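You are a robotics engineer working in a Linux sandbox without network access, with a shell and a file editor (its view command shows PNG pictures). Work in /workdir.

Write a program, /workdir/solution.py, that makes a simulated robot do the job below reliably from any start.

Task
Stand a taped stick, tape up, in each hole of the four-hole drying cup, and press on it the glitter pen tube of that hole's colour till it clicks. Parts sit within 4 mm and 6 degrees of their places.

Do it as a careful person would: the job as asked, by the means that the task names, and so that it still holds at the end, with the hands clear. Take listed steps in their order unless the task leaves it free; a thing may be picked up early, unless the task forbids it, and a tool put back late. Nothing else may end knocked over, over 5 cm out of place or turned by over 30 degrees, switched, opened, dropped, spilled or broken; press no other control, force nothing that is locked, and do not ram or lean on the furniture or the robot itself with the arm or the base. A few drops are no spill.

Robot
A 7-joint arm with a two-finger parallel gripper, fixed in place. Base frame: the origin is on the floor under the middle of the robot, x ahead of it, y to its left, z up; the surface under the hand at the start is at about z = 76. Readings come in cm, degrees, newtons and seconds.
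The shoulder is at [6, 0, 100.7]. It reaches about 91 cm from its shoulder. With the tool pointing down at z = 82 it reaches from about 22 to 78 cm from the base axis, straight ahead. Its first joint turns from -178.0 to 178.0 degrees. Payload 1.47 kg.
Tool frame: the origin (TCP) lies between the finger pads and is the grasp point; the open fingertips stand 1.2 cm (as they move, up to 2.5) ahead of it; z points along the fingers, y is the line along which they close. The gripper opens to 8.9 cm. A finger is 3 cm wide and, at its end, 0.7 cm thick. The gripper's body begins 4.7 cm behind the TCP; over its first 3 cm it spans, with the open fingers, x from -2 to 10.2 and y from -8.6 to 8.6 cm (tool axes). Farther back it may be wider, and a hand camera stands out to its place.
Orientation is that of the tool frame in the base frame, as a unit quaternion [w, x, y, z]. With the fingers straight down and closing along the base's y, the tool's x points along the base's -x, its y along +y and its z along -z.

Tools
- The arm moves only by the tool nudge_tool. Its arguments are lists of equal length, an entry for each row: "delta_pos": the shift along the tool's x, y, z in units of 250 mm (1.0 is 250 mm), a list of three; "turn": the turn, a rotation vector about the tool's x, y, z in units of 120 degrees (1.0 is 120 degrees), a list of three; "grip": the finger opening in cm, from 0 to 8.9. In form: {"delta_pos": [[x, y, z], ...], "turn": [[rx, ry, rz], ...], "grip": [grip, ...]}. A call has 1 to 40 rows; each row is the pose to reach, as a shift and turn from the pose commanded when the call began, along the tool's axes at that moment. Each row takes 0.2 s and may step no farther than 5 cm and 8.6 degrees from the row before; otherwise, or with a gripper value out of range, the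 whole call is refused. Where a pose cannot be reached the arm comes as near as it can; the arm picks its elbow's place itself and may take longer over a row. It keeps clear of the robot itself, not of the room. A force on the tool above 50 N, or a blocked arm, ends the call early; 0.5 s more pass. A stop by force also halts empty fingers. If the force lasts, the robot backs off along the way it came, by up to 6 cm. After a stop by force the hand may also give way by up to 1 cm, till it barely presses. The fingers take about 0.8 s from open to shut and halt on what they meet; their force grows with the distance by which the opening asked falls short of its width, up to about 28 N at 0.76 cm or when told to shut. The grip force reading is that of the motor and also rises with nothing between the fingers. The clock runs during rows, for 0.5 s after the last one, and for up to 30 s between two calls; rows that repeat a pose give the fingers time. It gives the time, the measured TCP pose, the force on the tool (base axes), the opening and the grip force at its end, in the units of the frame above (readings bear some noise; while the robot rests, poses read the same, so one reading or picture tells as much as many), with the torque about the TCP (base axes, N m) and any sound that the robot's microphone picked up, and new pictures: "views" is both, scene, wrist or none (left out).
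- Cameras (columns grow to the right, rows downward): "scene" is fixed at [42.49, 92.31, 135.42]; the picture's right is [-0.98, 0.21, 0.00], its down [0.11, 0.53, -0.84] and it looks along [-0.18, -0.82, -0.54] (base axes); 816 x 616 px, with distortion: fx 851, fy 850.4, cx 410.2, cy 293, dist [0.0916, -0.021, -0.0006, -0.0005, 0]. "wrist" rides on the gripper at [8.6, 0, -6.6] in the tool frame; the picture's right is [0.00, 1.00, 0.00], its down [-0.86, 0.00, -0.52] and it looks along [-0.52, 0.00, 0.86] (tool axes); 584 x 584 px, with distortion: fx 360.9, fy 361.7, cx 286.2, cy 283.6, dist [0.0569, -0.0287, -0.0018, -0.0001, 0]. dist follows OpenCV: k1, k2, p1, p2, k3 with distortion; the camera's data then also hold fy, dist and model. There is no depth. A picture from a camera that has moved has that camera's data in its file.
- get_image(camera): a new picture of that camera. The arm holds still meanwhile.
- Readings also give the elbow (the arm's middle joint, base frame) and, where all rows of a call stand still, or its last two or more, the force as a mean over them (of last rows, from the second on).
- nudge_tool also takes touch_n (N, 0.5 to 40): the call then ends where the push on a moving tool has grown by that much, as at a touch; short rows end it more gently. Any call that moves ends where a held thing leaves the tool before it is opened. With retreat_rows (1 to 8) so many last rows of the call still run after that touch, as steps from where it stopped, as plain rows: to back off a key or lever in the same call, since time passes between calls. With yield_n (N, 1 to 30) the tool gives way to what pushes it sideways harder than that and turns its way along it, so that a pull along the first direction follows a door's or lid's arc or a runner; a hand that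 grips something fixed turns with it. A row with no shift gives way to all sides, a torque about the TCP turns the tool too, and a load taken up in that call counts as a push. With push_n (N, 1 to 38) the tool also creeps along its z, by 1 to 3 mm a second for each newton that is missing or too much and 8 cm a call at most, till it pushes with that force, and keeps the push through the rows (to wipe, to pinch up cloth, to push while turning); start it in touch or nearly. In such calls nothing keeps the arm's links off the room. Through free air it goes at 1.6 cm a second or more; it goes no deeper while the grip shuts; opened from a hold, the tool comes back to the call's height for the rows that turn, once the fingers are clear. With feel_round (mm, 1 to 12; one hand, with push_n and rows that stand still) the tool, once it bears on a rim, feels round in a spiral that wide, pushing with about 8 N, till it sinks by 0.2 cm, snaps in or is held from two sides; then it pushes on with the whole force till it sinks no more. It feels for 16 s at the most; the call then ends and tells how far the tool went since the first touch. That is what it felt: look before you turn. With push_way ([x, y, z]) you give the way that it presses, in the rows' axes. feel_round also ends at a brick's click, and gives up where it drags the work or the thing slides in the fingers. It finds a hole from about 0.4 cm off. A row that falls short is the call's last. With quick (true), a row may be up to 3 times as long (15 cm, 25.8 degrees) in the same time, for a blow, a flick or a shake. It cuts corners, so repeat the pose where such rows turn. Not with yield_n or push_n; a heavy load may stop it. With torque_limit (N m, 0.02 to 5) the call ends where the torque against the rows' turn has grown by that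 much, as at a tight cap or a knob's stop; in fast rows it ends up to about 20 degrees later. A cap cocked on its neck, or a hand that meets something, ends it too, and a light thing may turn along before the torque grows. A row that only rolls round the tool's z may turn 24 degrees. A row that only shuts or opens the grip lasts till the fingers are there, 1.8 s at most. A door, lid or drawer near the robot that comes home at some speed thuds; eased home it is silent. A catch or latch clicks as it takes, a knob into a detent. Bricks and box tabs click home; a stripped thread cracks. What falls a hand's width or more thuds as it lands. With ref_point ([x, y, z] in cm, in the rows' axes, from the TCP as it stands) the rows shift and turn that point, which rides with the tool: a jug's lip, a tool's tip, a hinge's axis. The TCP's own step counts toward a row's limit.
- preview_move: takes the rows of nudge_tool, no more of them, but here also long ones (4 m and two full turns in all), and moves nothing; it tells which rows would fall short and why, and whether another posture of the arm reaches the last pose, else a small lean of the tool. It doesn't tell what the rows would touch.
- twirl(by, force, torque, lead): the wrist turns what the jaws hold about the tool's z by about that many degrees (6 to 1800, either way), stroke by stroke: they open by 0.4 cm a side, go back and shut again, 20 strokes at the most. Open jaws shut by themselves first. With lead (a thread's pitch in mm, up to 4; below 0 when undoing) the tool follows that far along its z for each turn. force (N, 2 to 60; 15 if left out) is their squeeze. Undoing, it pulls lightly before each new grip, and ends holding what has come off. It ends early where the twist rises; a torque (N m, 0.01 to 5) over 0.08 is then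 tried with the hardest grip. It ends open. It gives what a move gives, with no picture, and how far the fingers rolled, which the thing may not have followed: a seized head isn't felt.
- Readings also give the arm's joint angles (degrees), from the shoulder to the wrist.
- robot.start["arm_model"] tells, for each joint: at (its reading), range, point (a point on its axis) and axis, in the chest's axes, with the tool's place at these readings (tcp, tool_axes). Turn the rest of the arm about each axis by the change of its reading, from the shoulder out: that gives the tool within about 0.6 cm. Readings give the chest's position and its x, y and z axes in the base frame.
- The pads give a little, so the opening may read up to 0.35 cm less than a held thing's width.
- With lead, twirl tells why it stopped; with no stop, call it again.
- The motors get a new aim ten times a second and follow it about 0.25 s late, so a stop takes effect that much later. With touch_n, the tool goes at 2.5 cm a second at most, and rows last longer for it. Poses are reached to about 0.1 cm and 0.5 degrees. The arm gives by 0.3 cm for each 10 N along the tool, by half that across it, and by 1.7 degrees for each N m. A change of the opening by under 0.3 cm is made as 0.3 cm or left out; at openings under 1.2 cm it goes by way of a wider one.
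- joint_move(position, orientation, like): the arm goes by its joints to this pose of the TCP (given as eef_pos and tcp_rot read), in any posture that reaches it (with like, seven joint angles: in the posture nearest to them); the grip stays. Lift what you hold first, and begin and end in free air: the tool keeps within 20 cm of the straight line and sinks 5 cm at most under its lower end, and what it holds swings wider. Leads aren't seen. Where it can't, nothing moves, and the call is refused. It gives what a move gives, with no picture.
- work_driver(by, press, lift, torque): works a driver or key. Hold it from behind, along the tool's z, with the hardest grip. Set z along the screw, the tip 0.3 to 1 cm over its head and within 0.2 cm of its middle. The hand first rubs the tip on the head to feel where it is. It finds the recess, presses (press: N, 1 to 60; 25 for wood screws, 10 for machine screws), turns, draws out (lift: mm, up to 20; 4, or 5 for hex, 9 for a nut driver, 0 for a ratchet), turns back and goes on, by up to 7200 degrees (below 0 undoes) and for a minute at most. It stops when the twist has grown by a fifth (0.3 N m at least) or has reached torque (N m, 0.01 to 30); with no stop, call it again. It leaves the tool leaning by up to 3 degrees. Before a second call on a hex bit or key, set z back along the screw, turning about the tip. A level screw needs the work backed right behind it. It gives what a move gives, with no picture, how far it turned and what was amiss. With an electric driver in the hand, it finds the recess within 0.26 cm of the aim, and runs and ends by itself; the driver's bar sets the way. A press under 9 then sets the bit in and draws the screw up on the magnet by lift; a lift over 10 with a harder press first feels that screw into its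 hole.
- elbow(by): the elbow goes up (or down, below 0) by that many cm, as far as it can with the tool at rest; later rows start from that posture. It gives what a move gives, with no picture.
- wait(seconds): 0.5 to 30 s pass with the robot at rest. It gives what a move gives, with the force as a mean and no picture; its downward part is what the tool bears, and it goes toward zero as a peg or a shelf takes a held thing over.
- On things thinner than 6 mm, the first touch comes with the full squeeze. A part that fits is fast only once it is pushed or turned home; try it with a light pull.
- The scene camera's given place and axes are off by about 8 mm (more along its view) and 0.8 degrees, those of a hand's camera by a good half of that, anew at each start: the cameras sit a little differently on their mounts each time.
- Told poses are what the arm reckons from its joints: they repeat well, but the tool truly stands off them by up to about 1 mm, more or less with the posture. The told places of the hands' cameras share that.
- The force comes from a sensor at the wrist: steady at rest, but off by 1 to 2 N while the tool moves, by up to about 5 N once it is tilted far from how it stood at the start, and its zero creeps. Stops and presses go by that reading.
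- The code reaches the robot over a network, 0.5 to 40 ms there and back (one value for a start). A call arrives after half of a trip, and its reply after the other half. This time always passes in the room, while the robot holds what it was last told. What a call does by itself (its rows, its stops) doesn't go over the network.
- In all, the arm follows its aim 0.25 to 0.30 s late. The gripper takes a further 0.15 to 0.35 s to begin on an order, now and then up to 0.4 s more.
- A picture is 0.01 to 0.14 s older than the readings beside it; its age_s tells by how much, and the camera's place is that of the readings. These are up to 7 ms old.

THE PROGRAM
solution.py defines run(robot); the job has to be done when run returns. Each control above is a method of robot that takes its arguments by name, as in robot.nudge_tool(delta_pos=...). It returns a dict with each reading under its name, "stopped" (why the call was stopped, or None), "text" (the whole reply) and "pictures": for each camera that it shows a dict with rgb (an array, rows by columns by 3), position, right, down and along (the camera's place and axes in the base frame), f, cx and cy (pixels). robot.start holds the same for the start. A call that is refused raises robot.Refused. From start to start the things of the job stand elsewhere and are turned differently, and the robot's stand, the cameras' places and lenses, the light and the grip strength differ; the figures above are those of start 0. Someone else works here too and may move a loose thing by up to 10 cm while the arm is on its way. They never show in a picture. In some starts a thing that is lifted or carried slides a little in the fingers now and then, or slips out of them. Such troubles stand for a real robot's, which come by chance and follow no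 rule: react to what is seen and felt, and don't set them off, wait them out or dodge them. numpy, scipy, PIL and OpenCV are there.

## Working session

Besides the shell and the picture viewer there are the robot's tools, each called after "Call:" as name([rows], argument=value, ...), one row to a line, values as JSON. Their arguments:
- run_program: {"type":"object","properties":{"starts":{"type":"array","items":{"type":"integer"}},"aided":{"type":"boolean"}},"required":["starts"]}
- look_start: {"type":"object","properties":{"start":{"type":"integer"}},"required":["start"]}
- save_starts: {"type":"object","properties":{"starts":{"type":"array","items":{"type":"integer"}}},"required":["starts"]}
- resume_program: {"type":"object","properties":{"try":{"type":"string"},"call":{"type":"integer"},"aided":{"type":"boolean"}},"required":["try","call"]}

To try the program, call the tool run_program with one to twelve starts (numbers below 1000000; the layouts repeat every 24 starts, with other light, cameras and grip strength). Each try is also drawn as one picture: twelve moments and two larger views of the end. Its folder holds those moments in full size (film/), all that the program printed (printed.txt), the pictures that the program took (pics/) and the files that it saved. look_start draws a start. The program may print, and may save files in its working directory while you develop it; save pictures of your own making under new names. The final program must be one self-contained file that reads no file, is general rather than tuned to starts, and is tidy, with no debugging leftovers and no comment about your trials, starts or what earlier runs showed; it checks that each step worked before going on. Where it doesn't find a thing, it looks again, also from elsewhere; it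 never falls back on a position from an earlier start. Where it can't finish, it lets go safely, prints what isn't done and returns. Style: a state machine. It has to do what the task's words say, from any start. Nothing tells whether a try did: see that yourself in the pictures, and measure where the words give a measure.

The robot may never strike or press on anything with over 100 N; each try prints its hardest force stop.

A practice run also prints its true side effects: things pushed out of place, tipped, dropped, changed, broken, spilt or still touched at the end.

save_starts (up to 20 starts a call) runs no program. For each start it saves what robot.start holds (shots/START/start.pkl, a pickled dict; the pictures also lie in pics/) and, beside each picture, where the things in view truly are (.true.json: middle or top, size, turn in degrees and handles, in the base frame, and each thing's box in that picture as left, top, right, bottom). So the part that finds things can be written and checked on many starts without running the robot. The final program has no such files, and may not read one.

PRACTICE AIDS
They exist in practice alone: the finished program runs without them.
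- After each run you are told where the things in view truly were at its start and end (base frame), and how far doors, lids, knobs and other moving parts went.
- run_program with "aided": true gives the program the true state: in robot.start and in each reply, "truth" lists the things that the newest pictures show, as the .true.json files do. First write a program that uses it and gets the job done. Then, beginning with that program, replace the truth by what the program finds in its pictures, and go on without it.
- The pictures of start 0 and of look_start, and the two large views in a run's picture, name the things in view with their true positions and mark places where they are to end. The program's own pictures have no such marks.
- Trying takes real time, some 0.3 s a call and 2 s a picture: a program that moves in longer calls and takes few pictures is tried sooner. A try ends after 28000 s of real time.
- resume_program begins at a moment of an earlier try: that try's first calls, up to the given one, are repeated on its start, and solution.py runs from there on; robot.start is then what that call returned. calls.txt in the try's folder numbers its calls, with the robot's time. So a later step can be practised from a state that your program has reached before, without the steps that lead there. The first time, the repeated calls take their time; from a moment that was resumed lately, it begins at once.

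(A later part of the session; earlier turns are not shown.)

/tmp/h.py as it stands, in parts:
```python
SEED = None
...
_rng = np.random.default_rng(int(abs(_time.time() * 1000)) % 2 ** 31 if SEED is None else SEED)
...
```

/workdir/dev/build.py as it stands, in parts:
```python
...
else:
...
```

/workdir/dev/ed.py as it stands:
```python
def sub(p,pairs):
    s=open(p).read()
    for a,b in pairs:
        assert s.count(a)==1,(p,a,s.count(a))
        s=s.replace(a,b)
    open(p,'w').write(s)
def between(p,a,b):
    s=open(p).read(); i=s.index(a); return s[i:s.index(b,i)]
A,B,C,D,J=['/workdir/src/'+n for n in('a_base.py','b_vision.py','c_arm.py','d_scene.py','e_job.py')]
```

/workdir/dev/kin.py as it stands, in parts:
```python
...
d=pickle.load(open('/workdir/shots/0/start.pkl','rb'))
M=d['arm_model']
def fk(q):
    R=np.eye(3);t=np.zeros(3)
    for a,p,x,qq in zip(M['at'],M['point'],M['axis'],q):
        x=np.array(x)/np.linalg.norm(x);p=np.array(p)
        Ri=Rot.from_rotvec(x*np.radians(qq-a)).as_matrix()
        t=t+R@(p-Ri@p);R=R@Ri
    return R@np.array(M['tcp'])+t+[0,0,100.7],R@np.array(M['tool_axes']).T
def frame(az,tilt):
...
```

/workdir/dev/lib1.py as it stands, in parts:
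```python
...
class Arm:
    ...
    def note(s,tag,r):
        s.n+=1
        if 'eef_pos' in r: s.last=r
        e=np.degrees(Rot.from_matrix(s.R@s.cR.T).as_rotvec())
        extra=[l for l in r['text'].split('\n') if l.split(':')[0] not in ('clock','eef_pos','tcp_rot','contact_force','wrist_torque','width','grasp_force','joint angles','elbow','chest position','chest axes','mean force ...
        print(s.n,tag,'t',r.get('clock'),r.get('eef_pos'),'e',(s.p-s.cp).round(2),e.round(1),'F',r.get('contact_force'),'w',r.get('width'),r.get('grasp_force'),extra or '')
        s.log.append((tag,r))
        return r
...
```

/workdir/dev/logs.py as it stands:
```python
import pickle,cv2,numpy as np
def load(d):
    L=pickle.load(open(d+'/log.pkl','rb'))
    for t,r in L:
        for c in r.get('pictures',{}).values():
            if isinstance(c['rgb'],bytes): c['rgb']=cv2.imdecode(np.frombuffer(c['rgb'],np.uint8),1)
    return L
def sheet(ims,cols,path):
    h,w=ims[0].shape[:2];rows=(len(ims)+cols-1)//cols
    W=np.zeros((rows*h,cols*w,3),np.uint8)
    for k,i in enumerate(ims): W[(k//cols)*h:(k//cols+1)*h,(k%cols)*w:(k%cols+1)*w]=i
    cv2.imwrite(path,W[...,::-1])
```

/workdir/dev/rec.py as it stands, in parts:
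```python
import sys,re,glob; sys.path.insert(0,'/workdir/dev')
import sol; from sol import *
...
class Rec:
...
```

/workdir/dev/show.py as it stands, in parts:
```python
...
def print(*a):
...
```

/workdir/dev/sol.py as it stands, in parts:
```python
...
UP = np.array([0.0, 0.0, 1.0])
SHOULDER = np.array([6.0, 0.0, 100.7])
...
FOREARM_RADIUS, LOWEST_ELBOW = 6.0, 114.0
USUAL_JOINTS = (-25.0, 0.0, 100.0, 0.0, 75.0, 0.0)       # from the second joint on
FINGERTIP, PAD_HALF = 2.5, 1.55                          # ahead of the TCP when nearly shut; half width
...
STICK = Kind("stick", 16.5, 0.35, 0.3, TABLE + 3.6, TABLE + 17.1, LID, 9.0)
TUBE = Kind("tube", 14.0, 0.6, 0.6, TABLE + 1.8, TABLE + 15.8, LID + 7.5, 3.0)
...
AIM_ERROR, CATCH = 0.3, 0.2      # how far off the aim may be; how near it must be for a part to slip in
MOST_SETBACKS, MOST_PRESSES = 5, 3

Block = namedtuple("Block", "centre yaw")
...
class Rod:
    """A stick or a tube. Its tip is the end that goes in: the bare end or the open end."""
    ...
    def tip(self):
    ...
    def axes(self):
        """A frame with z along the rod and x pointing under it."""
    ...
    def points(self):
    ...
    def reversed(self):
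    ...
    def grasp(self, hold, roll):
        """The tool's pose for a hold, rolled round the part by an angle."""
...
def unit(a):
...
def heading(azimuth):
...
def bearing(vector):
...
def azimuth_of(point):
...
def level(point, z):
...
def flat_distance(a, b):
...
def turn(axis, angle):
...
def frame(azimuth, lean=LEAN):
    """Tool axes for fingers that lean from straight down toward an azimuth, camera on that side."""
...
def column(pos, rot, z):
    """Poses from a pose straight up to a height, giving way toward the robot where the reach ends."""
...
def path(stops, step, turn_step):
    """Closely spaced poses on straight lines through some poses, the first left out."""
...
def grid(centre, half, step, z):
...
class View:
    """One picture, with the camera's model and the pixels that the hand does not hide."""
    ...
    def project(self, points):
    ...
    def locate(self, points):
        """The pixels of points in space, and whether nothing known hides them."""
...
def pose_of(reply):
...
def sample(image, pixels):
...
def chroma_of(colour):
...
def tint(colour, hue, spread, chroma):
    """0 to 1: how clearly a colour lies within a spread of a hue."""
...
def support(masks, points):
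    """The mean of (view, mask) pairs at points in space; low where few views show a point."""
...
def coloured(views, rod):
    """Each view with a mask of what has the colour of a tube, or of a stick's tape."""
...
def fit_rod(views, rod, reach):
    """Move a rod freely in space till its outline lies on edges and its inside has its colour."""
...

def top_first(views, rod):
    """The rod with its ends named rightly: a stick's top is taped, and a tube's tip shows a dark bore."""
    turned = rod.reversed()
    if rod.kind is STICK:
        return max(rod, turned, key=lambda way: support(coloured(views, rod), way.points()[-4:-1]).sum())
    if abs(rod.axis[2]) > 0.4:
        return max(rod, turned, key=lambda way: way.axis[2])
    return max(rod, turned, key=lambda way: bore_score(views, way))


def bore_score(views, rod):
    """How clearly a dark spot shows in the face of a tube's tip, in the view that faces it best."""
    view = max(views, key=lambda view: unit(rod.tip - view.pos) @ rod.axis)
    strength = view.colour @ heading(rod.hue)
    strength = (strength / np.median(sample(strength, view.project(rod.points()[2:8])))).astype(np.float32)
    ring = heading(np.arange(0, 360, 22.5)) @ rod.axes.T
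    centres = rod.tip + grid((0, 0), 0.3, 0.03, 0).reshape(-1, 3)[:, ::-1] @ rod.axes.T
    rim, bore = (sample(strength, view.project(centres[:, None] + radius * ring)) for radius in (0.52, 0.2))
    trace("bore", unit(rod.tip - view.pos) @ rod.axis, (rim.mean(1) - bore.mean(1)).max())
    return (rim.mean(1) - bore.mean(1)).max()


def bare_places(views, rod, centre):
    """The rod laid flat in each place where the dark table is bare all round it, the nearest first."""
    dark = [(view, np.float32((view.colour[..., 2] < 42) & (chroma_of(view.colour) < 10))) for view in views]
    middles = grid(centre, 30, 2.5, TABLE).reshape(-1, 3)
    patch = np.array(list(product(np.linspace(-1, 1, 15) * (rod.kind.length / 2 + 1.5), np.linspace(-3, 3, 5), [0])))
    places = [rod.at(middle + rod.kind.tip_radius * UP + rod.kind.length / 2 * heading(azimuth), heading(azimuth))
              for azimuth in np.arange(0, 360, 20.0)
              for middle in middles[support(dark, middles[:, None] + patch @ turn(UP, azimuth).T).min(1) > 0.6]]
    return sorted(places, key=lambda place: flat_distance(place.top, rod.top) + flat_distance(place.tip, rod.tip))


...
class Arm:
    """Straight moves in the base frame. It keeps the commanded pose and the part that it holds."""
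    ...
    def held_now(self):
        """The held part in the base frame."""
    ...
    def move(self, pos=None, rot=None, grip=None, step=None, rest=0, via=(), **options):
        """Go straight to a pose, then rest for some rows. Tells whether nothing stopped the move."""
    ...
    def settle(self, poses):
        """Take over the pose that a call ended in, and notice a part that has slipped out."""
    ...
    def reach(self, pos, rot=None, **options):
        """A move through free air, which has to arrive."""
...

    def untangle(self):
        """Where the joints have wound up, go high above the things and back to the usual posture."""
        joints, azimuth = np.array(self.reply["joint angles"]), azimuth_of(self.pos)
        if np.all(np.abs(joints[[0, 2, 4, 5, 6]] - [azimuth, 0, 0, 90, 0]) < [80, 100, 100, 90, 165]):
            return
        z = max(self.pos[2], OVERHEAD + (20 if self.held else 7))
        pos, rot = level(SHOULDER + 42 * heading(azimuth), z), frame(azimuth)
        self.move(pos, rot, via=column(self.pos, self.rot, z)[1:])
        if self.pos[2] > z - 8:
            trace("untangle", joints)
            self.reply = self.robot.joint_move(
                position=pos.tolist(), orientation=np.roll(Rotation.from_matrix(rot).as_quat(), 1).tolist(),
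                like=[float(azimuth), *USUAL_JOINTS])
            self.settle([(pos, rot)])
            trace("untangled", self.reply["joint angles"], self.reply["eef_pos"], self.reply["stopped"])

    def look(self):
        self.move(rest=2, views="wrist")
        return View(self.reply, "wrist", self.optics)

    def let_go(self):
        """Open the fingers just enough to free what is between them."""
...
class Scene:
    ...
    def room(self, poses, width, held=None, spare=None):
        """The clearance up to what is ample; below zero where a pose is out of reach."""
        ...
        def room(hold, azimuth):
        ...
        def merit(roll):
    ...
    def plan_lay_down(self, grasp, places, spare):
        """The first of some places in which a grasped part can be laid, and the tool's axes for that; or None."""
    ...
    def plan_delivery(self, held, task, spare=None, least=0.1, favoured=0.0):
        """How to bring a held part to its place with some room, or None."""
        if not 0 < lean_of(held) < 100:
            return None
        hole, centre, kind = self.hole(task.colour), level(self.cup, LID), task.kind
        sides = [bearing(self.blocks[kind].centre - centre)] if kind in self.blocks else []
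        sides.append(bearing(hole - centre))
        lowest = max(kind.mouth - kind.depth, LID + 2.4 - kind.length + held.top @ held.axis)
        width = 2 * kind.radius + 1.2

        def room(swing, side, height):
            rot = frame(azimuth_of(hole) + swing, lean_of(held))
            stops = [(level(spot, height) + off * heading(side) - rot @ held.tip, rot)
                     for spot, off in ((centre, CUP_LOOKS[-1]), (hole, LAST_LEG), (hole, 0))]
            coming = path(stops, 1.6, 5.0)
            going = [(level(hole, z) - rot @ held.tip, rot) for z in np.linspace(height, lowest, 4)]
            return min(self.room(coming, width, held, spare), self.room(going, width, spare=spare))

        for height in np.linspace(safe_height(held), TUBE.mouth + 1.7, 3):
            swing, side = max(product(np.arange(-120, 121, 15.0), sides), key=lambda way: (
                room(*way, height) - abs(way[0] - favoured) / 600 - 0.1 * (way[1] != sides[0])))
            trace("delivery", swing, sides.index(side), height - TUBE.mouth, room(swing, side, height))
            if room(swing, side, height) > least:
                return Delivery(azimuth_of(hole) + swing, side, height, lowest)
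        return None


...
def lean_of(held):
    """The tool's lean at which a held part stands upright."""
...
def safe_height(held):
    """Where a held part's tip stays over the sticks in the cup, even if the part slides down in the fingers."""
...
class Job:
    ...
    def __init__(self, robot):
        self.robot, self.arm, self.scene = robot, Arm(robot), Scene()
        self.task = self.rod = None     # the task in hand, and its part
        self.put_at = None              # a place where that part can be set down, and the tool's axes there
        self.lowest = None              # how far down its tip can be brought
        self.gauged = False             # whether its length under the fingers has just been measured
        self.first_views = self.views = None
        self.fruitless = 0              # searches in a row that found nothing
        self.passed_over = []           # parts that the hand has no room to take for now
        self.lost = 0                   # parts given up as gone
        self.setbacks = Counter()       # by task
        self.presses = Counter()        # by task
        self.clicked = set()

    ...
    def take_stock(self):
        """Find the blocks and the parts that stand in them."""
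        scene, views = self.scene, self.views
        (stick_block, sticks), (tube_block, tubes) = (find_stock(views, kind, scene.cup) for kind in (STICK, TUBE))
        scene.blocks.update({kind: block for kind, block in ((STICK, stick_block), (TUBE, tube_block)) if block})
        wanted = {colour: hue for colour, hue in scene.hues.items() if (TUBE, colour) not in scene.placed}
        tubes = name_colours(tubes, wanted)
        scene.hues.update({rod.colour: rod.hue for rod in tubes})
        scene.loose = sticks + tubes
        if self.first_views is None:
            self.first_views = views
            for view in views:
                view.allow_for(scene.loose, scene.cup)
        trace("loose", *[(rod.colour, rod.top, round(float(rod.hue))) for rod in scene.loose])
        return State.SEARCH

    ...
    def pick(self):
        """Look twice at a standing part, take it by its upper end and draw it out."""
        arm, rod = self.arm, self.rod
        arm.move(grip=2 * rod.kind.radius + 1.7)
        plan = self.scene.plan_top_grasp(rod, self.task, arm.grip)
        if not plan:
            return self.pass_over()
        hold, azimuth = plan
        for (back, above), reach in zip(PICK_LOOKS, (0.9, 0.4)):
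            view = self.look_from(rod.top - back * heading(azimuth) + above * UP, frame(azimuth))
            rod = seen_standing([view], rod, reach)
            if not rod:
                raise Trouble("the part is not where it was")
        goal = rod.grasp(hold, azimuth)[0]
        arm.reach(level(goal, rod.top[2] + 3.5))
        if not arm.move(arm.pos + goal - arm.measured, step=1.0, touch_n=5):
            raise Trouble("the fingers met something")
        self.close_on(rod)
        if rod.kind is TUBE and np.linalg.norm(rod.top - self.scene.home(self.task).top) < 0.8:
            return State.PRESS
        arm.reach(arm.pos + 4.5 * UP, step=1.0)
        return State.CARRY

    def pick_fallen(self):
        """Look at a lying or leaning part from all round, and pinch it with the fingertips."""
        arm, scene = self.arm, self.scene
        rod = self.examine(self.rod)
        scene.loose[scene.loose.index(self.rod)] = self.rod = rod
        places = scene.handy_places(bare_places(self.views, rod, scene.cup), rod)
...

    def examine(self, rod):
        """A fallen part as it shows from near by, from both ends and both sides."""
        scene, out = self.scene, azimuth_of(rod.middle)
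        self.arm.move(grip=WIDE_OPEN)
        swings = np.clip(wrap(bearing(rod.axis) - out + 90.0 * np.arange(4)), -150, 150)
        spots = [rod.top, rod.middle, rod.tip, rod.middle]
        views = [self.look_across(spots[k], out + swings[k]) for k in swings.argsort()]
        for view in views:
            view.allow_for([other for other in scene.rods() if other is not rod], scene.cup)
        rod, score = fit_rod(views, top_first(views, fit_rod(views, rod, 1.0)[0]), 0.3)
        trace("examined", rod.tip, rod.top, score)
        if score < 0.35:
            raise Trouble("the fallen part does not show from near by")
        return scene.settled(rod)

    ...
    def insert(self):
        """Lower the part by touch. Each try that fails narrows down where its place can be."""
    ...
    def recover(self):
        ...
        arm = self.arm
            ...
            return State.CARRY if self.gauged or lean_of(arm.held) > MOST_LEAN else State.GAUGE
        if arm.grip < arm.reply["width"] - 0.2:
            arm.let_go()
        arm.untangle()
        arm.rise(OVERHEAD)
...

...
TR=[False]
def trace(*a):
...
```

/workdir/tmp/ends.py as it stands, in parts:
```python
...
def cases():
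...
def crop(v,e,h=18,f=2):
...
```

```bash
cd /workdir/tmp && cat > fk.py <<'E'
import sys,pickle; sys.path.insert(0,'/workdir/dev')
from rec import *
def pose_at(start,joints):
    m=start['arm_model']; pos,rot=np.array(m['tcp']),np.array(m['tool_axes']).T
    for angle,at,point,axis in list(zip(joints,m['at'],m['point'],m['axis']))[::-1]:
        spin=turn(axis,angle-at); pos,rot=point+spin@(pos-point),spin@rot
    chest=np.array(start['chest axes']).T
    return start['chest position']+chest@pos,chest@rot
seen=0
for d in sorted(glob.glob('/workdir/runs/0[12]*/out.txt')):
    ks=[int(l.split()[0]) for l in open(d) if ' untangle ' in l]
    if not ks: continue
    L=pickle.load(open(d.replace('out.txt','log.pkl'),'rb'))
    for k in ks[:2]:
        r=L[k][1]; q=np.array(r['joint angles']); p,R=pose_at(L[0][1],q); p0,R0=pose_of(r)
        U=np.array([azimuth_of(p0),-16,0,80,0,91,0]); P=np.array([pose_at(L[0][1],x)[0] for x in np.linspace(q,U,21)])
        if p0[2]>110: print(d[14:25],q.round().astype(int),'err %.1f %.1f'%(np.linalg.norm(p-p0),np.degrees(Rotation.from_matrix(R.T@R0).magnitude())),'z0 %.0f zmin %.0f zmax %.0f rmax %.0f'%(p0[2],P[:,2].min(),P[:,2].max(),flat_distance(P,SHOULDER).max()))
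print(pose_at(L[0][1],[0,*USUAL_JOINTS]))
E
python fk.py | awk 'NR%2==1 || /027/' | tail -32
```

```text
015_start14 [-27  -2  41  98  94  66 -97] err 0.1 0.1 z0 133 zmin 129 zmax 133 rmax 60
016_start12 [ 13 -32  25 114  19  72 -15] err 0.1 0.2 z0 120 zmin 120 zmax 133 rmax 42
016_start14 [ 66 -30 -20 114 -16  71  12] err 0.1 0.1 z0 120 zmin 120 zmax 133 rmax 42
017_start38 [-96  36 148 113 -28  74  22] err 0.1 0.1 z0 120 zmin 106 zmax 133 rmax 49
017_start62 [-106   33  152  113  -23   73   18] err 0.1 0.1 z0 120 zmin 107 zmax 133 rmax 49
017_start67 [-83  36 148 113 -28  75  22] err 0.1 0.0 z0 120 zmin 106 zmax 133 rmax 49
018_start40 [ -9 -36  32 112  27  75 -21] err 0.0 0.1 z0 120 zmin 120 zmax 133 rmax 42
019_start40 [-82  39 144 112 -33  78  26] err 0.1 0.1 z0 120 zmin 105 zmax 133 rmax 49
019_start67 [-89  34 152 113 -23  73  18] err 0.1 0.1 z0 120 zmin 106 zmax 133 rmax 49
022_start81 [-96  31 158 114 -17  71  13] err 0.1 0.1 z0 120 zmin 107 zmax 133 rmax 49
023_start79 [ -93   -6  128   72 -173  -80  175] err 0.0 0.1 z0 120 zmin 120 zmax 158 rmax 61
023_start81 [ 16 -32  26 113  21  72 -16] err 0.0 0.1 z0 120 zmin 120 zmax 133 rmax 42
024_start83 [125 -28 -43  78 -33  98  22] err 0.0 0.1 z0 133 zmin 133 zmax 136 rmax 42
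024_start84 [ 175  -42  -84   63  129  -88 -169] err 0.1 0.1 z0 116 zmin 116 zmax 172 rmax 60
024_start85 [ 167   40 -143  112   34   78  -27] err 0.0 0.1 z0 120 zmin 105 zmax 133 rmax 49
024_start87 [-90  37 146 112 -30  76  23] err 0.0 0.1 z0 120 zmin 105 zmax 133 rmax 49
024_start88 [-118   31  157  113  -18   71   14] err 0.0 0.1 z0 120 zmin 107 zmax 133 rmax 49
025_start83 [ 61 -28  -8 114  -6  69   5] err 0.1 0.1 z0 120 zmin 120 zmax 133 rmax 42
025_start85 [-87  36 148 113 -28  75  22] err 0.1 0.1 z0 120 zmin 106 zmax 133 rmax 49
025_start89 [-104   32  155  113  -20   72   16] err 0.0 0.1 z0 120 zmin 107 zmax 133 rmax 49
025_start90 [ -6 -38  35 112  32  77 -25] err 0.0 0.1 z0 120 zmin 120 zmax 133 rmax 42
025_start91 [-72  39 145 112 -32  77  25] err 0.1 0.1 z0 120 zmin 105 zmax 133 rmax 49
027_start10 [-96  31 158 114 -17  71  14] err 0.0 0.1 z0 120 zmin 107 zmax 133 rmax 49
027_start10 [ 68 -17 -17  80  -8  91   5] err 0.1 0.1 z0 133 zmin 133 zmax 133 rmax 42
027_start10 [ 176  -26  -82   53  121  -76 -154] err 0.1 0.1 z0 133 zmin 133 zmax 173 rmax 55
(array([ 48.39,   0.01, 128.26]), array([[ 0.87,  0.  ,  0.5 ],
       [ 0.5 ,  0.  , -0.87]]))
```

```bash
cd /workdir && python - <<'E'
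import sys; sys.path.insert(0,'dev')
from ed import *
sub(A,[("USUAL_JOINTS = (-25.0, 0.0, 100.0, 0.0, 75.0, 0.0)       # from the second joint on",
        "USUAL_JOINTS = (-16.0, 0.0, 80.0, 0.0, 91.0, 0.0)        # from the second joint on"),
       ("MOST_SETBACKS, MOST_PRESSES = 5, 3\n","FAINT_BORE, CLEAR_BORE = 0.02, 0.1    # scores from which a tube's end is likely, or surely, its open one\nMOST_SETBACKS, MOST_PRESSES = 5, 3\n")])
sub(C,[(between(C,'''        pos, rot = level(SHOULDER + 42 * heading(azimuth), z), frame(azimuth)''','    def look(self):'),
'''        self.move(level(SHOULDER + 42 * heading(azimuth), z), frame(azimuth), via=column(self.pos, self.rot, z)[1:])
        postures = np.linspace(self.reply["joint angles"], [azimuth, *USUAL_JOINTS], 5)
        trace("untangle", joints, postures[0])
        if self.pos[2] > z - 8 and not self.assume(postures[-1]):
            for posture in postures[1:]:
                if self.pose_at(posture)[0][2] < z - 8 or not self.assume(posture):
                    break
        trace("untangled", self.reply["joint angles"], self.reply["eef_pos"], self.reply["stopped"])

    def pose_at(self, posture):
        """The tool's pose at some joint angles."""
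        start, model = self.robot.start, self.robot.start["arm_model"]
        pos, rot, chest = np.array(model["tcp"]), np.transpose(model["tool_axes"]), np.transpose(start["chest axes"])
        for angle, at, point, axis in reversed(list(zip(posture, model["at"], model["point"], model["axis"]))):
            spin = turn(axis, angle - at)
            pos, rot = point + spin @ (pos - point), spin @ rot
        return start["chest position"] + chest @ pos, Rotation.from_matrix(chest @ rot).as_matrix()

    def assume(self, posture):
        """Go by the joints to a posture. Tells whether the robot found a way."""
        pos, rot = self.pose_at(posture)
        orientation = np.roll(Rotation.from_matrix(rot).as_quat(), 1).tolist()
        try:
            self.reply = self.robot.joint_move(position=pos.tolist(), orientation=orientation, like=posture.tolist())
        except self.robot.Refused:
            return False
        self.settle([(pos, rot)])
        return not self.reply["stopped"]

''')])
sub(B,[(between(B,'def top_first(views, rod):','def bare_places'),
'''def top_first(views, rod):
    """The rod with its ends named rightly: a stick's top is taped, and a tube's tip shows a dark bore."""
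    def openness(way):
        facing = [view for view in views if faces(view, way) and view.locate(way.points()[:2])[1].all()]
        return max((bore_score(view, way) for view in facing), default=FAINT_BORE)

    ways = rod, rod.reversed()
    if rod.kind is STICK:
        return max(ways, key=lambda way: support(coloured(views, rod), way.points()[-4:-1]).sum())
    trace("bore", *map(openness, ways))
    return max(ways, key=openness)


def faces(view, rod):
    """Whether the face of a rod's tip is turned toward a camera."""
    return unit(rod.tip - view.pos) @ rod.axis > 0.3


def bore_score(view, rod):
    """How clearly a dark spot with a rim on all four sides shows in the face of a tube's tip."""
    strength = (view.colour @ heading(rod.hue)).astype(np.float32)
    ring = heading(np.arange(-45, 315, 22.5)) @ rod.axes.T
    centres = rod.tip + grid((0, 0), 0.5, 0.025, 0).reshape(-1, 3)[:, ::-1] @ rod.axes.T
    rim, bore = (sample(strength, view.project(centres[:, None] + radius * ring)) for radius in (0.5, 0.17))
    usual = max(np.median(sample(strength, view.project(rod.points()[1:4]))), 10)
    return (rim - bore).reshape(-1, 4, 4).mean(2).min(1).max() / usual


''')])
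sub(D,[('''        for height in np.linspace(safe_height(held), TUBE.mouth + 1.7, 3):
            swing, side = max(product(np.arange(-120, 121, 15.0), sides), key=lambda way: (
                room(*way, height) - abs(way[0] - favoured) / 600 - 0.1 * (way[1] != sides[0])))
''','''        def merit(swing, side, height):
            straight_wrist = lean_of(held) > 55 and abs(swing) < 40     # winds up the joints
            return room(swing, side, height) - abs(swing - favoured) / 600 - 0.1 * (side != sides[0]) - 0.2 * straight_wrist

        for height in np.linspace(safe_height(held), TUBE.mouth + 1.7, 3):
            swing, side = max(product(np.arange(-120, 121, 15.0), sides), key=lambda way: merit(*way, height))
''')])
sub(J,[('''        if arm.grip < arm.reply["width"] - 0.2:
            arm.let_go()
''','''        if arm.grip == 0:
            arm.let_go()
'''),
('''        arm.reach(arm.pos + 4.5 * UP, step=1.0)
        self.put_at = scene.plan_lay_down(grasp, places, rod) or self.put_at
''','''        arm.reach(arm.pos + 4.5 * UP, step=1.0)
        if rod.kind is TUBE and self.holds_open_end():
            print("The tube lay the other way round.")
            self.ends_checked.add(self.task)
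            arm.held, grasp, direct = arm.held.reversed(), grasp._replace(rod=grasp.rod.reversed()), None
            self.put_at = grasp.rod, rot
        self.put_at = scene.plan_lay_down(grasp, places, rod) or self.put_at
'''),
('''    def examine(self, rod):
''','''    def holds_open_end(self):
        """Whether the bore shows in the end that was taken for the held tube's top."""
        view, turned = self.arm.look(), self.arm.held_now().reversed()
        trace("in hand", faces(view, turned), bore_score(view, turned))
        return faces(view, turned) and bore_score(view, turned) > CLEAR_BORE

    def examine(self, rod):
'''),
('''        rod, score = fit_rod(views, top_first(views, fit_rod(views, rod, 1.0)[0]), 0.3)
''','''        rod = fit_rod(views, rod, 1.0)[0]
        rod, score = fit_rod(views, rod if self.task in self.ends_checked else top_first(views, rod), 0.3)
'''),
('''        self.lost = 0                   # parts given up as gone
''','''        self.ends_checked = set()       # tasks whose tube has been laid down with its ends known
        self.lost = 0                   # parts given up as gone
'''),
('''        scene.loose = sticks + tubes
''','''        scene.loose = sticks + tubes
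        self.ends_checked.clear()
'''),
])
E
python dev/build.py none
cat > tmp/ends5.py <<'E'
from ends import *
lab={19:-1,28:-1,38:-1,44:-1,30:0,36:0,37:0}
bad=[]
for i,(c,V,rod) in enumerate(cases()):
    if not lab.get(i,1): continue
    if lab.get(i,1)<0: rod=rod.reversed()
    if top_first(V,rod.reversed()).axis@rod.axis<0: bad.append(i)
print('wrong',bad)
# in hand
for d in sorted(glob.glob('/workdir/runs/0[12]*/out.txt')):
    ls=[l.split() for l in open(d) if l[:1].isdigit()]
    if not any(l[1]=='bore' for l in ls): continue
    R=Rec(d[:-8]); out=[]
    for k,(n,r) in enumerate(R.L):
        if 'wrist' in r['pictures'] and 1.0<r['width']<1.4:
            p,rot=pose_of(r)
            if rot[2,2]<-.5: continue
            T=[t for t in r['truth'] if t['name'][0]=='g' and np.linalg.norm(t['centre']-p)<8 and (t['tilt']<4 or t['tilt']>176)]
            if not T: continue
            v=View(r,'wrist',R.optics); rod=Rod(TUBE,np.add(T[0]['centre'],[0,0,7])); rod.hue=bearing(np.median(sample(v.colour,v.project(rod.points()[-3:])),0))
            if faces(v,rod.reversed()): out.append('%s%.2f'%('U' if T[0]['tilt']>90 else '',bore_score(v,rod.reversed())))
    if out: print(d[14:26],*out[:9])
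E
cd tmp && python ends5.py
```

```text
wrong [10, 19, 20, 21, 22, 23, 28, 35, 41]
014_start10/ 0.45 0.13 0.05
014_start8/o 0.50 1.98 2.36
015_start11/ 0.00 -0.00 0.02
015_start13/ 0.07
016_start12/ 0.01 0.04 -0.06 -0.19 0.77 0.02
016_start14/ 0.04 0.06 0.04 0.21 0.31 -0.46 0.07 -0.06 -0.03
016_start9/o -0.02 0.01 0.04 0.04 0.02 0.03
022_start79/ 0.10 0.10 0.15
027_start109 U1.69 U1.65 U1.68 U1.91 U1.82 U1.73
```

```bash
cd /workdir/tmp && cat > ends6.py <<'E'
from ends import *
out=[]
for d in ['014_start10','014_start8','015_start11','015_start13','016_start12','016_start14','016_start9','022_start79','027_start109']:
    R=Rec('/workdir/runs/'+d); n=0
    for k,(_,r) in enumerate(R.L):
        if 'wrist' in r['pictures'] and 1.0<r['width']<1.4:
            p,rot=pose_of(r)
            if rot[2,2]<-.5: continue
            T=[t for t in r['truth'] if t['name'][0]=='g' and np.linalg.norm(t['centre']-p)<8 and (t['tilt']<4 or t['tilt']>176)]
            if not T: continue
            v=View(r,'wrist',R.optics); rod=Rod(TUBE,np.add(T[0]['centre'],[0,0,7])); rod.hue=bearing(np.median(sample(v.colour,v.project(rod.points()[[-1,-8,-10,-12]])),0))
            if faces(v,rod.reversed()):
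                im=np.ascontiguousarray(np.clip(crop(v,rod.top,50,1),0,255).astype(np.uint8)); cv2.putText(im,'%.2f %d'%(bore_score(v,rod.reversed()),rod.hue),(2,12),0,.4,(255,255,255),1); out.append(im)
while len(out)%14: out.append(out[0]*0)
cv2.imwrite('v.png',np.vstack([np.hstack(out[i:i+14]) for i in range(0,len(out),14)])[...,::-1])
E
python ends6.py
```

```text
(no output)
```

View /workdir/tmp/v.png

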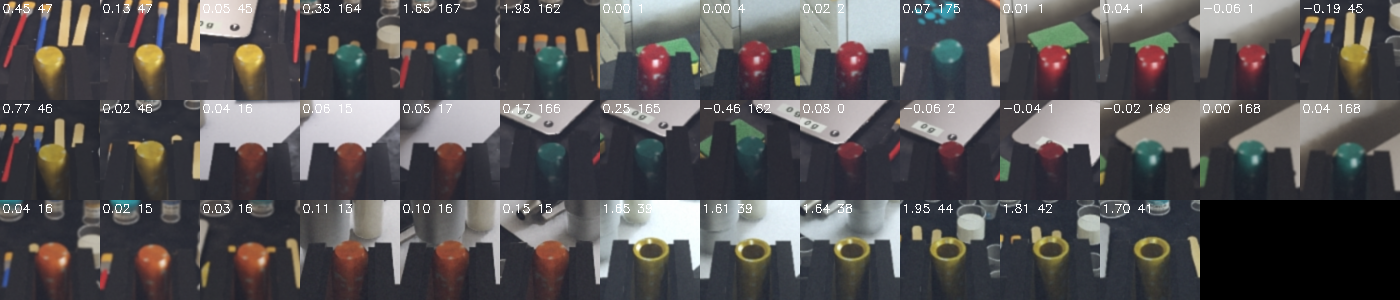

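```bash
cd /workdir/tmp && cat > ends7.py <<'E'
from ends import *
import os
lab={19:-1,28:-1,38:-1,44:-1,30:0,36:0,37:0}
H=[]
for d in ['014_start10','014_start8','015_start11','015_start13','016_start12','016_start14','016_start9','022_start79','027_start109']:
    R=Rec('/workdir/runs/'+d)
    for k,(_,r) in enumerate(R.L):
        if 'wrist' in r['pictures'] and 1.0<r['width']<1.4:
            p,rot=pose_of(r)
            if rot[2,2]<-.5: continue
            T=[t for t in r['truth'] if t['name'][0]=='g' and np.linalg.norm(t['centre']-p)<8 and (t['tilt']<4 or t['tilt']>176)]
            if not T: continue
            v=View(r,'wrist',R.optics); rod=Rod(TUBE,np.add(T[0]['centre'],[0,0,7])); rod.hue=bearing(np.median(sample(v.colour,v.project(rod.points()[[-1,-8,-10,-12]])),0))
            if faces(v,rod.reversed()): H.append((v,rod.reversed(),T[0]['tilt']>90))
C=[(i,V,rod if lab.get(i,1)>0 else rod.reversed()) for i,(c,V,rod) in enumerate(cases()) if lab.get(i,1) and i not in(2,3,4,5,6,7,8,9,13,17,18,21,22,23,26)]
def bore(view,rod,R,mode,c0):
    strength = np.maximum(view.colour @ heading(rod.hue),0)
    if mode&1: strength=strength*tint(view.colour,rod.hue,25,4)
    strength=strength.astype(np.float32)
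    side=unit(np.cross(rod.axis,rod.tip-view.pos)); up=np.cross(side,rod.axis)
    a=np.radians(np.arange(-33.75,326,22.5)); ring=np.cos(a)[:,None]*side+np.sin(a)[:,None]*up
    centres = rod.tip + np.array(list(product(np.arange(-R,R+.01,.025),np.arange(-.2,.21,.025))))@np.array([rod.axis,side])
    rim, b = (sample(strength, view.project(centres[:, None] + r * ring)) for r in (.5,.17))
    q=(rim-b).reshape(-1,4,4).mean(2)
    return ((q.min(1) if mode<2 else (q.min(1)+q.mean(1))/2)/(rim.mean(1)+c0)).max()
ok=lambda v,r: faces(v,r) and v.locate(r.points()[:2])[1].all()
g=lambda L:sorted(round(100*x) for x in L)
for R,mode,c0 in((.35,0,10),(.35,1,10),(.5,1,10),(.35,3,10),(.35,2,10)):
    print(R,mode,c0,'tip',g(bore(v,r,R,mode,c0) for i,V,r in C for v in V if ok(v,r))); print('   top',g(bore(v,r.reversed(),R,mode,c0) for i,V,r in C for v in V if ok(v,r.reversed()))[-8:],
     'hand closed',g(bore(v,r,R,mode,c0) for v,r,u in H if not u)[-6:],'open',g(bore(v,r,R,mode,c0) for v,r,u in H if u))
E
python ends7.py
```

```text
0.35 0 10 tip [-10, -5, 0, 0, 0, 2, 5, 12, 14, 14, 14, 17, 17, 19, 19, 22, 25, 25, 27, 29, 37, 42, 42, 49]
   top [-8, -8, -5, -4, -1, 0, 0, 1] hand closed [0, 1, 1, 3, 7, 13] open [43, 44, 44, 44, 45, 48]
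0.35 1 10 tip [-11, 0, 0, 0, 0, 0, 2, 5, 10, 12, 14, 17, 17, 17, 19, 22, 25, 25, 31, 33, 37, 47, 47, 50]
   top [-2, 0, 0, 0, 0, 0, 0, 0] hand closed [0, 0, 0, 0, 0, 1] open [43, 44, 44, 44, 45, 48]
0.5 1 10 tip [-10, 0, 0, 0, 0, 2, 2, 5, 10, 12, 14, 17, 17, 17, 19, 22, 25, 25, 31, 33, 37, 47, 47, 50]
   top [0, 0, 0, 0, 0, 0, 0, 7] hand closed [0, 0, 0, 0, 3, 16] open [43, 44, 44, 44, 45, 48]
0.35 3 10 tip [2, 8, 8, 10, 12, 19, 19, 19, 20, 24, 26, 26, 26, 28, 29, 30, 30, 37, 40, 40, 41, 53, 53, 58]
   top [4, 5, 6, 6, 6, 6, 7, 9] hand closed [22, 25, 26, 27, 28, 29] open [49, 50, 50, 50, 50, 51]
0.35 2 10 tip [3, 5, 8, 8, 11, 17, 19, 19, 20, 21, 25, 26, 26, 27, 28, 30, 30, 37, 37, 37, 40, 48, 52, 52]
   top [0, 2, 3, 3, 4, 5, 7, 8] hand closed [20, 24, 28, 28, 29, 35] open [49, 50, 50, 50, 50, 51]
```

```bash
cd /workdir && python - <<'E'
import sys; sys.path.insert(0,'dev')
from ed import *
sub(A,[("FAINT_BORE, CLEAR_BORE = 0.02, 0.1    #","FAINT_BORE, CLEAR_BORE = 0.03, 0.22   #")])
sub(B,[(between(B,'def bore_score(view, rod):','def bare_places'),
'''def bore_score(view, rod):
    """How clearly a dark spot with a rim on all four sides shows in the face of a tube's tip."""
    strength = (chroma_of(view.colour) * tint(view.colour, rod.hue, 25, 4)).astype(np.float32)
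    side = unit(np.cross(rod.axis, rod.tip - view.pos))
    ring = heading(np.arange(-33.75, 326, 22.5))[:, :2] @ np.array([side, np.cross(side, rod.axis)])
    shifts = np.array(list(product(np.linspace(-0.35, 0.35, 29), np.linspace(-0.2, 0.2, 17))))
    centres = rod.tip + shifts @ np.array([rod.axis, side])
    rim, bore = (sample(strength, view.project(centres[:, None] + radius * ring)) for radius in (0.5, 0.17))
    sides = (rim - bore).reshape(-1, 4, 4).mean(2)
    return ((0.8 * sides.min(1) + 0.2 * sides.mean(1)) / (rim.mean(1) + 10)).max()


''')])
E
python dev/build.py none; cd tmp; python ends5.py; cd ..; cat dev/mk.sh; cat dev/hook_drop.py 2>/dev/null | head -40; ls dev
```

```text
wrong [20, 21, 22, 23, 28]
014_start10/ 0.11 0.08 0.05
014_start8/o 0.08 0.09 0.08
015_start11/ -0.03 -0.27 -0.29
015_start13/ -0.38
016_start12/ 0.11 0.11 0.06 -0.04 0.11 -0.28
016_start14/ 0.01 -0.07 0.01 -0.15 -0.13 -0.16 -0.11 -0.15 -0.26
016_start9/o -0.30 -0.30 0.03 0.06 0.10 0.05
022_start79/ -0.50 -0.44 -0.29
027_start109 U0.49 U0.47 U0.47 U0.46 U0.47 U0.46
#!/bin/bash
# mk.sh 'WANT expression'
cd /workdir
{ echo "SEED = None"; echo "def WANT(j): return $1"; cat dev/hook_drop.py; } > /tmp/h.py
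python dev/build.py dev /tmp/h.py
# practice only: lets chosen parts go at a random row of the carry
import inspect as _inspect
_rng = np.random.default_rng(int(abs(_time.time() * 1000)) % 2 ** 31 if SEED is None else SEED)
_plan = {}
def _drop_call(s, **kw):
    j = _job; r = s._r
    key = j.task
    stack = [f.function for f in _inspect.stack()[:8]]
    if j.arm.held and 'carry' in stack and WANT(j):
        if key not in _plan: _plan[key] = int(_rng.integers(5, 14))
        n = len(kw['grip'])
        if 0 <= _plan[key] < n and 'touch_n' not in kw:
            k = _plan[key]; _plan[key] = -1
            kw = {a: list(kw[a][:k + 1]) for a in ('delta_pos', 'turn', 'grip')}
            kw['grip'][-1] = 2.4
            r.nudge_tool(views='none', **kw)
            out = r.nudge_tool(delta_pos=[[0, 0, 0]], turn=[[0, 0, 0]], grip=[0], views='none')
            out['stopped'] = 'HOOK: the held thing left the tool'
            s._note('nudge_tool', kw, out); return out
        if _plan[key] >= n: _plan[key] -= n
    out = r.nudge_tool(**kw); s._note('nudge_tool', kw, out); return out
_Spy.nudge_tool = _drop_call
build.py
data.py
e1.py
e2.py
e3.py
e3b.py
e3c.py
e3q.py
ed.py
ev.py
harness.py
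hook_drop.py
hook_move.py
hook_slide.py
hs.sh
kin.py
lib0.py
lib1.py
logs.py
mc.py
mk.sh
mont.py
rec.py
show.py
sol.py
summ.py
t1.py
v0.py
v1.py
v2.py
```

```bash
cd /workdir && sed -n '346,352p' runs/027_start109/calls.txt; cat dev/sol.py > solution.py; cat >> solution.py <<'E'
TR[0]=True
def run(robot):
    arm=Arm(robot); arm.grip=0
    print('model' in str(robot.start.keys()), robot.start['joint angles'])
    arm.held=Rod(TUBE,(1.6,0,1.7),(1,0,0))
    A=arm.assume
    def assume(p):
        ok=A(p); print(ok,np.round(p),arm.reply['joint angles'],arm.reply['eef_pos'],arm.reply['clock']); return ok
    arm.assume=assume
    arm.untangle()
E
```

```text
346 551.7 s nudge_tool
347 552.9 s nudge_tool
348 557.5 s nudge_tool
349 558.5 s nudge_tool
350 559.5 s nudge_tool
351 560.5 s nudge_tool
352 561.5 s nudge_tool
```

Call:
resume_program(try="027_start109", call=347, aided=true)

```text
start 109: the program ran to its end; ended at 559 s after 4 calls; force stops 0; side effects: dry tube yellow is still touched; picture: runs/028_start109/film.png
truly, at the start (base frame, cm): four-hole drying cup middle [54.5, 40.3, 81.6], turned -113.0 degrees; taped stick middle [42.3, 60.4, 84.8], turned -58.0 degrees; taped stick middle [44.5, 56.8, 84.8], turned -58.0 degrees; taped stick middle [46.7, 53.3, 84.8], turned -58.0 degrees; taped stick middle [49.0, 49.7, 84.8], turned -58.0 degrees; glitter pen tube middle [66.9, 17.2, 84.8], turned -78.0 degrees; glitter pen tube middle [65.1, 25.4, 84.8], turned -78.0 degrees; glitter pen tube middle [67.8, 13.1, 84.8], turned -78.0 degrees; glitter pen tube middle [66.0, 21.3, 84.8], turned -78.0 degrees
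truly, at the end (base frame, cm): four-hole drying cup middle [54.5, 40.3, 81.6], turned -113.0 degrees; taped stick middle [51.8, 39.1, 86.4], turned -67.0 degrees; taped stick middle [53.4, 42.9, 86.4], turned -100.0 degrees; taped stick middle [55.5, 37.5, 86.4], turned -72.0 degrees; taped stick middle [57.1, 41.3, 86.4], turned -68.0 degrees; glitter pen tube middle [57.1, 41.3, 98.7], turned -139.0 degrees; glitter pen tube middle [65.1, 25.4, 84.8], turned -78.0 degrees; glitter pen tube middle [67.7, 13.1, 84.8], turned -78.0 degrees; glitter pen tube middle [55.4, 29.2, 153.2], turned 162.0 degrees
True [159.2, -30.3, -101.0, 129.5, 15.2, -54.2, -39.5]
untangle [ 159.2  -30.3 -101.   129.5   15.2  -54.2  -39.5] [ 175.4  -25.2  -85.    52.7  124.   -74.8 -155.5]
False [ 42. -16.   0.  80.   0.  91.   0.] [175.4, -25.2, -85.0, 52.7, 124.0, -74.8, -155.5] [44.15, 34.65, 132.97] 557.4
True [ 142.  -23.  -64.   60.   93.  -33. -117.] [142.1, -22.1, -64.9, 58.9, 94.6, -33.0, -117.3] [53.47, 26.01, 157.61] 559.0
False [109. -21. -42.  66.  62.   8. -78.] [142.1, -22.1, -64.9, 58.9, 94.6, -33.0, -117.3] [53.47, 26.01, 157.61] 559.0
untangled [142.1, -22.1, -64.9, 58.9, 94.6, -33.0, -117.3] [53.47, 26.01, 157.61] None
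```

```bash
cd /workdir && cat dev/sol.py > solution.py; cat >> solution.py <<'E'
def run(robot):
    arm=Arm(robot); arm.grip=0
    arm.held=Rod(TUBE,(1.6,0,1.7),(1,0,0))
    az=azimuth_of(arm.pos); z=133
    arm.move(level(SHOULDER + 42 * heading(az), z), frame(az), via=column(arm.pos, arm.rot, z)[1:])
    P=np.linspace(arm.reply["joint angles"], [az, *USUAL_JOINTS], 9)
    for p in P[1:]:
        pos,rot=arm.pose_at(p)
        try:
            r=robot.joint_move(position=pos.tolist(),orientation=np.roll(Rotation.from_matrix(rot).as_quat(), 1).tolist(),like=p.tolist()); print('ok',p.round(),r['joint angles'],r['eef_pos'])
        except robot.Refused as e: print('no',p.round(),pos.round(),e)
E
```

```text
(no output)
```

Call:
resume_program(try="027_start109", call=347, aided=true)

```text
start 109: the program ran to its end; ended at 567 s after 9 calls; force stops 0; side effects: dry tube yellow is still touched; picture: runs/029_start109/film.png
truly, at the start (base frame, cm): four-hole drying cup middle [54.5, 40.3, 81.6], turned -113.0 degrees; taped stick middle [42.3, 60.4, 84.8], turned -58.0 degrees; taped stick middle [44.5, 56.8, 84.8], turned -58.0 degrees; taped stick middle [46.7, 53.3, 84.8], turned -58.0 degrees; taped stick middle [49.0, 49.7, 84.8], turned -58.0 degrees; glitter pen tube middle [66.9, 17.2, 84.8], turned -78.0 degrees; glitter pen tube middle [65.1, 25.4, 84.8], turned -78.0 degrees; glitter pen tube middle [67.8, 13.1, 84.8], turned -78.0 degrees; glitter pen tube middle [66.0, 21.3, 84.8], turned -78.0 degrees
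truly, at the end (base frame, cm): four-hole drying cup middle [54.5, 40.3, 81.6], turned -113.0 degrees; taped stick middle [51.8, 39.1, 86.4], turned -67.0 degrees; taped stick middle [53.4, 42.9, 86.4], turned -100.0 degrees; taped stick middle [55.5, 37.5, 86.4], turned -72.0 degrees; taped stick middle [57.1, 41.3, 86.4], turned -68.0 degrees; glitter pen tube middle [57.1, 41.3, 98.7], turned -139.0 degrees; glitter pen tube middle [65.1, 25.4, 84.8], turned -78.0 degrees; glitter pen tube middle [67.7, 13.1, 84.8], turned -78.0 degrees; glitter pen tube middle [33.8, 25.2, 129.1], turned 150.0 degrees
ok [ 158.  -24.  -74.   57.  109.  -54. -136.] [158.4, -22.4, -77.1, 55.3, 112.7, -52.7, -137.7] [52.17, 30.77, 144.5]
ok [ 142.  -23.  -64.   60.   93.  -33. -116.] [140.9, -22.3, -63.8, 60.2, 93.9, -32.5, -116.4] [53.32, 26.22, 157.51]
ok [125. -22. -53.  63.  78. -12. -97.] [125.2, -22.0, -52.6, 64.4, 73.8, -12.9, -93.9] [47.95, 24.5, 167.99]
ok [108. -20. -42.  67.  62.   8. -78.] [108.1, -20.3, -42.3, 66.7, 62.6, 8.5, -77.8] [39.64, 27.32, 172.24]
ok [ 92. -19. -32.  70.  47.  29. -58.] [91.7, -19.4, -31.6, 70.3, 46.7, 28.8, -58.3] [33.19, 33.14, 168.54]
ok [ 75. -18. -21.  73.  31.  50. -39.] [74.3, -17.9, -20.8, 73.1, 31.8, 50.1, -39.1] [31.49, 37.62, 158.23]
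ok [ 59. -17. -11.  77.  16.  70. -19.] [56.9, -16.8, -9.4, 76.3, 16.2, 70.8, -19.4] [33.85, 36.29, 144.9]
ok [ 42. -16.   0.  80.   0.  91.   0.] [42.1, -16.3, 0.1, 80.4, 0.0, 90.7, -0.1] [36.85, 28.02, 133.1]
```

```bash
cd /workdir && python - <<'E'
import sys; sys.path.insert(0,'dev')
from ed import *
sub(C,[('[azimuth, *USUAL_JOINTS], 5)','[azimuth, *USUAL_JOINTS], 9)'),
('''                if self.pose_at(posture)[0][2] < z - 8 or not self.assume(posture):
                    break
''','''                if self.pose_at(posture)[0][2] > z - 8:
                    self.assume(posture)
''')])
E
cat > /tmp/flip.py <<'E'
_tf = top_first
def top_first(views, rod):
    r = _tf(views, rod)
    if rod.kind is TUBE and _rng.random() < 0.5:
        trace('FLIPPED'); return r.reversed()
    return r
E
{ echo "SEED = None"; echo "def WANT(j): return len(j.scene.placed) in (5,)"; cat dev/hook_drop.py /tmp/flip.py; } > /tmp/h.py; python dev/build.py dev /tmp/h.py; tail -5 solution.py
```

```text
    except Exception as e:
        trace('ERROR', _tb.format_exc()); print('ERROR', repr(e))
    finally:
        trace('END clock', _log[-1][1].get('clock'), 'cpu', _time.process_time() - t0)
        _pickle.dump(_log, open('log.pkl', 'wb'))
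```

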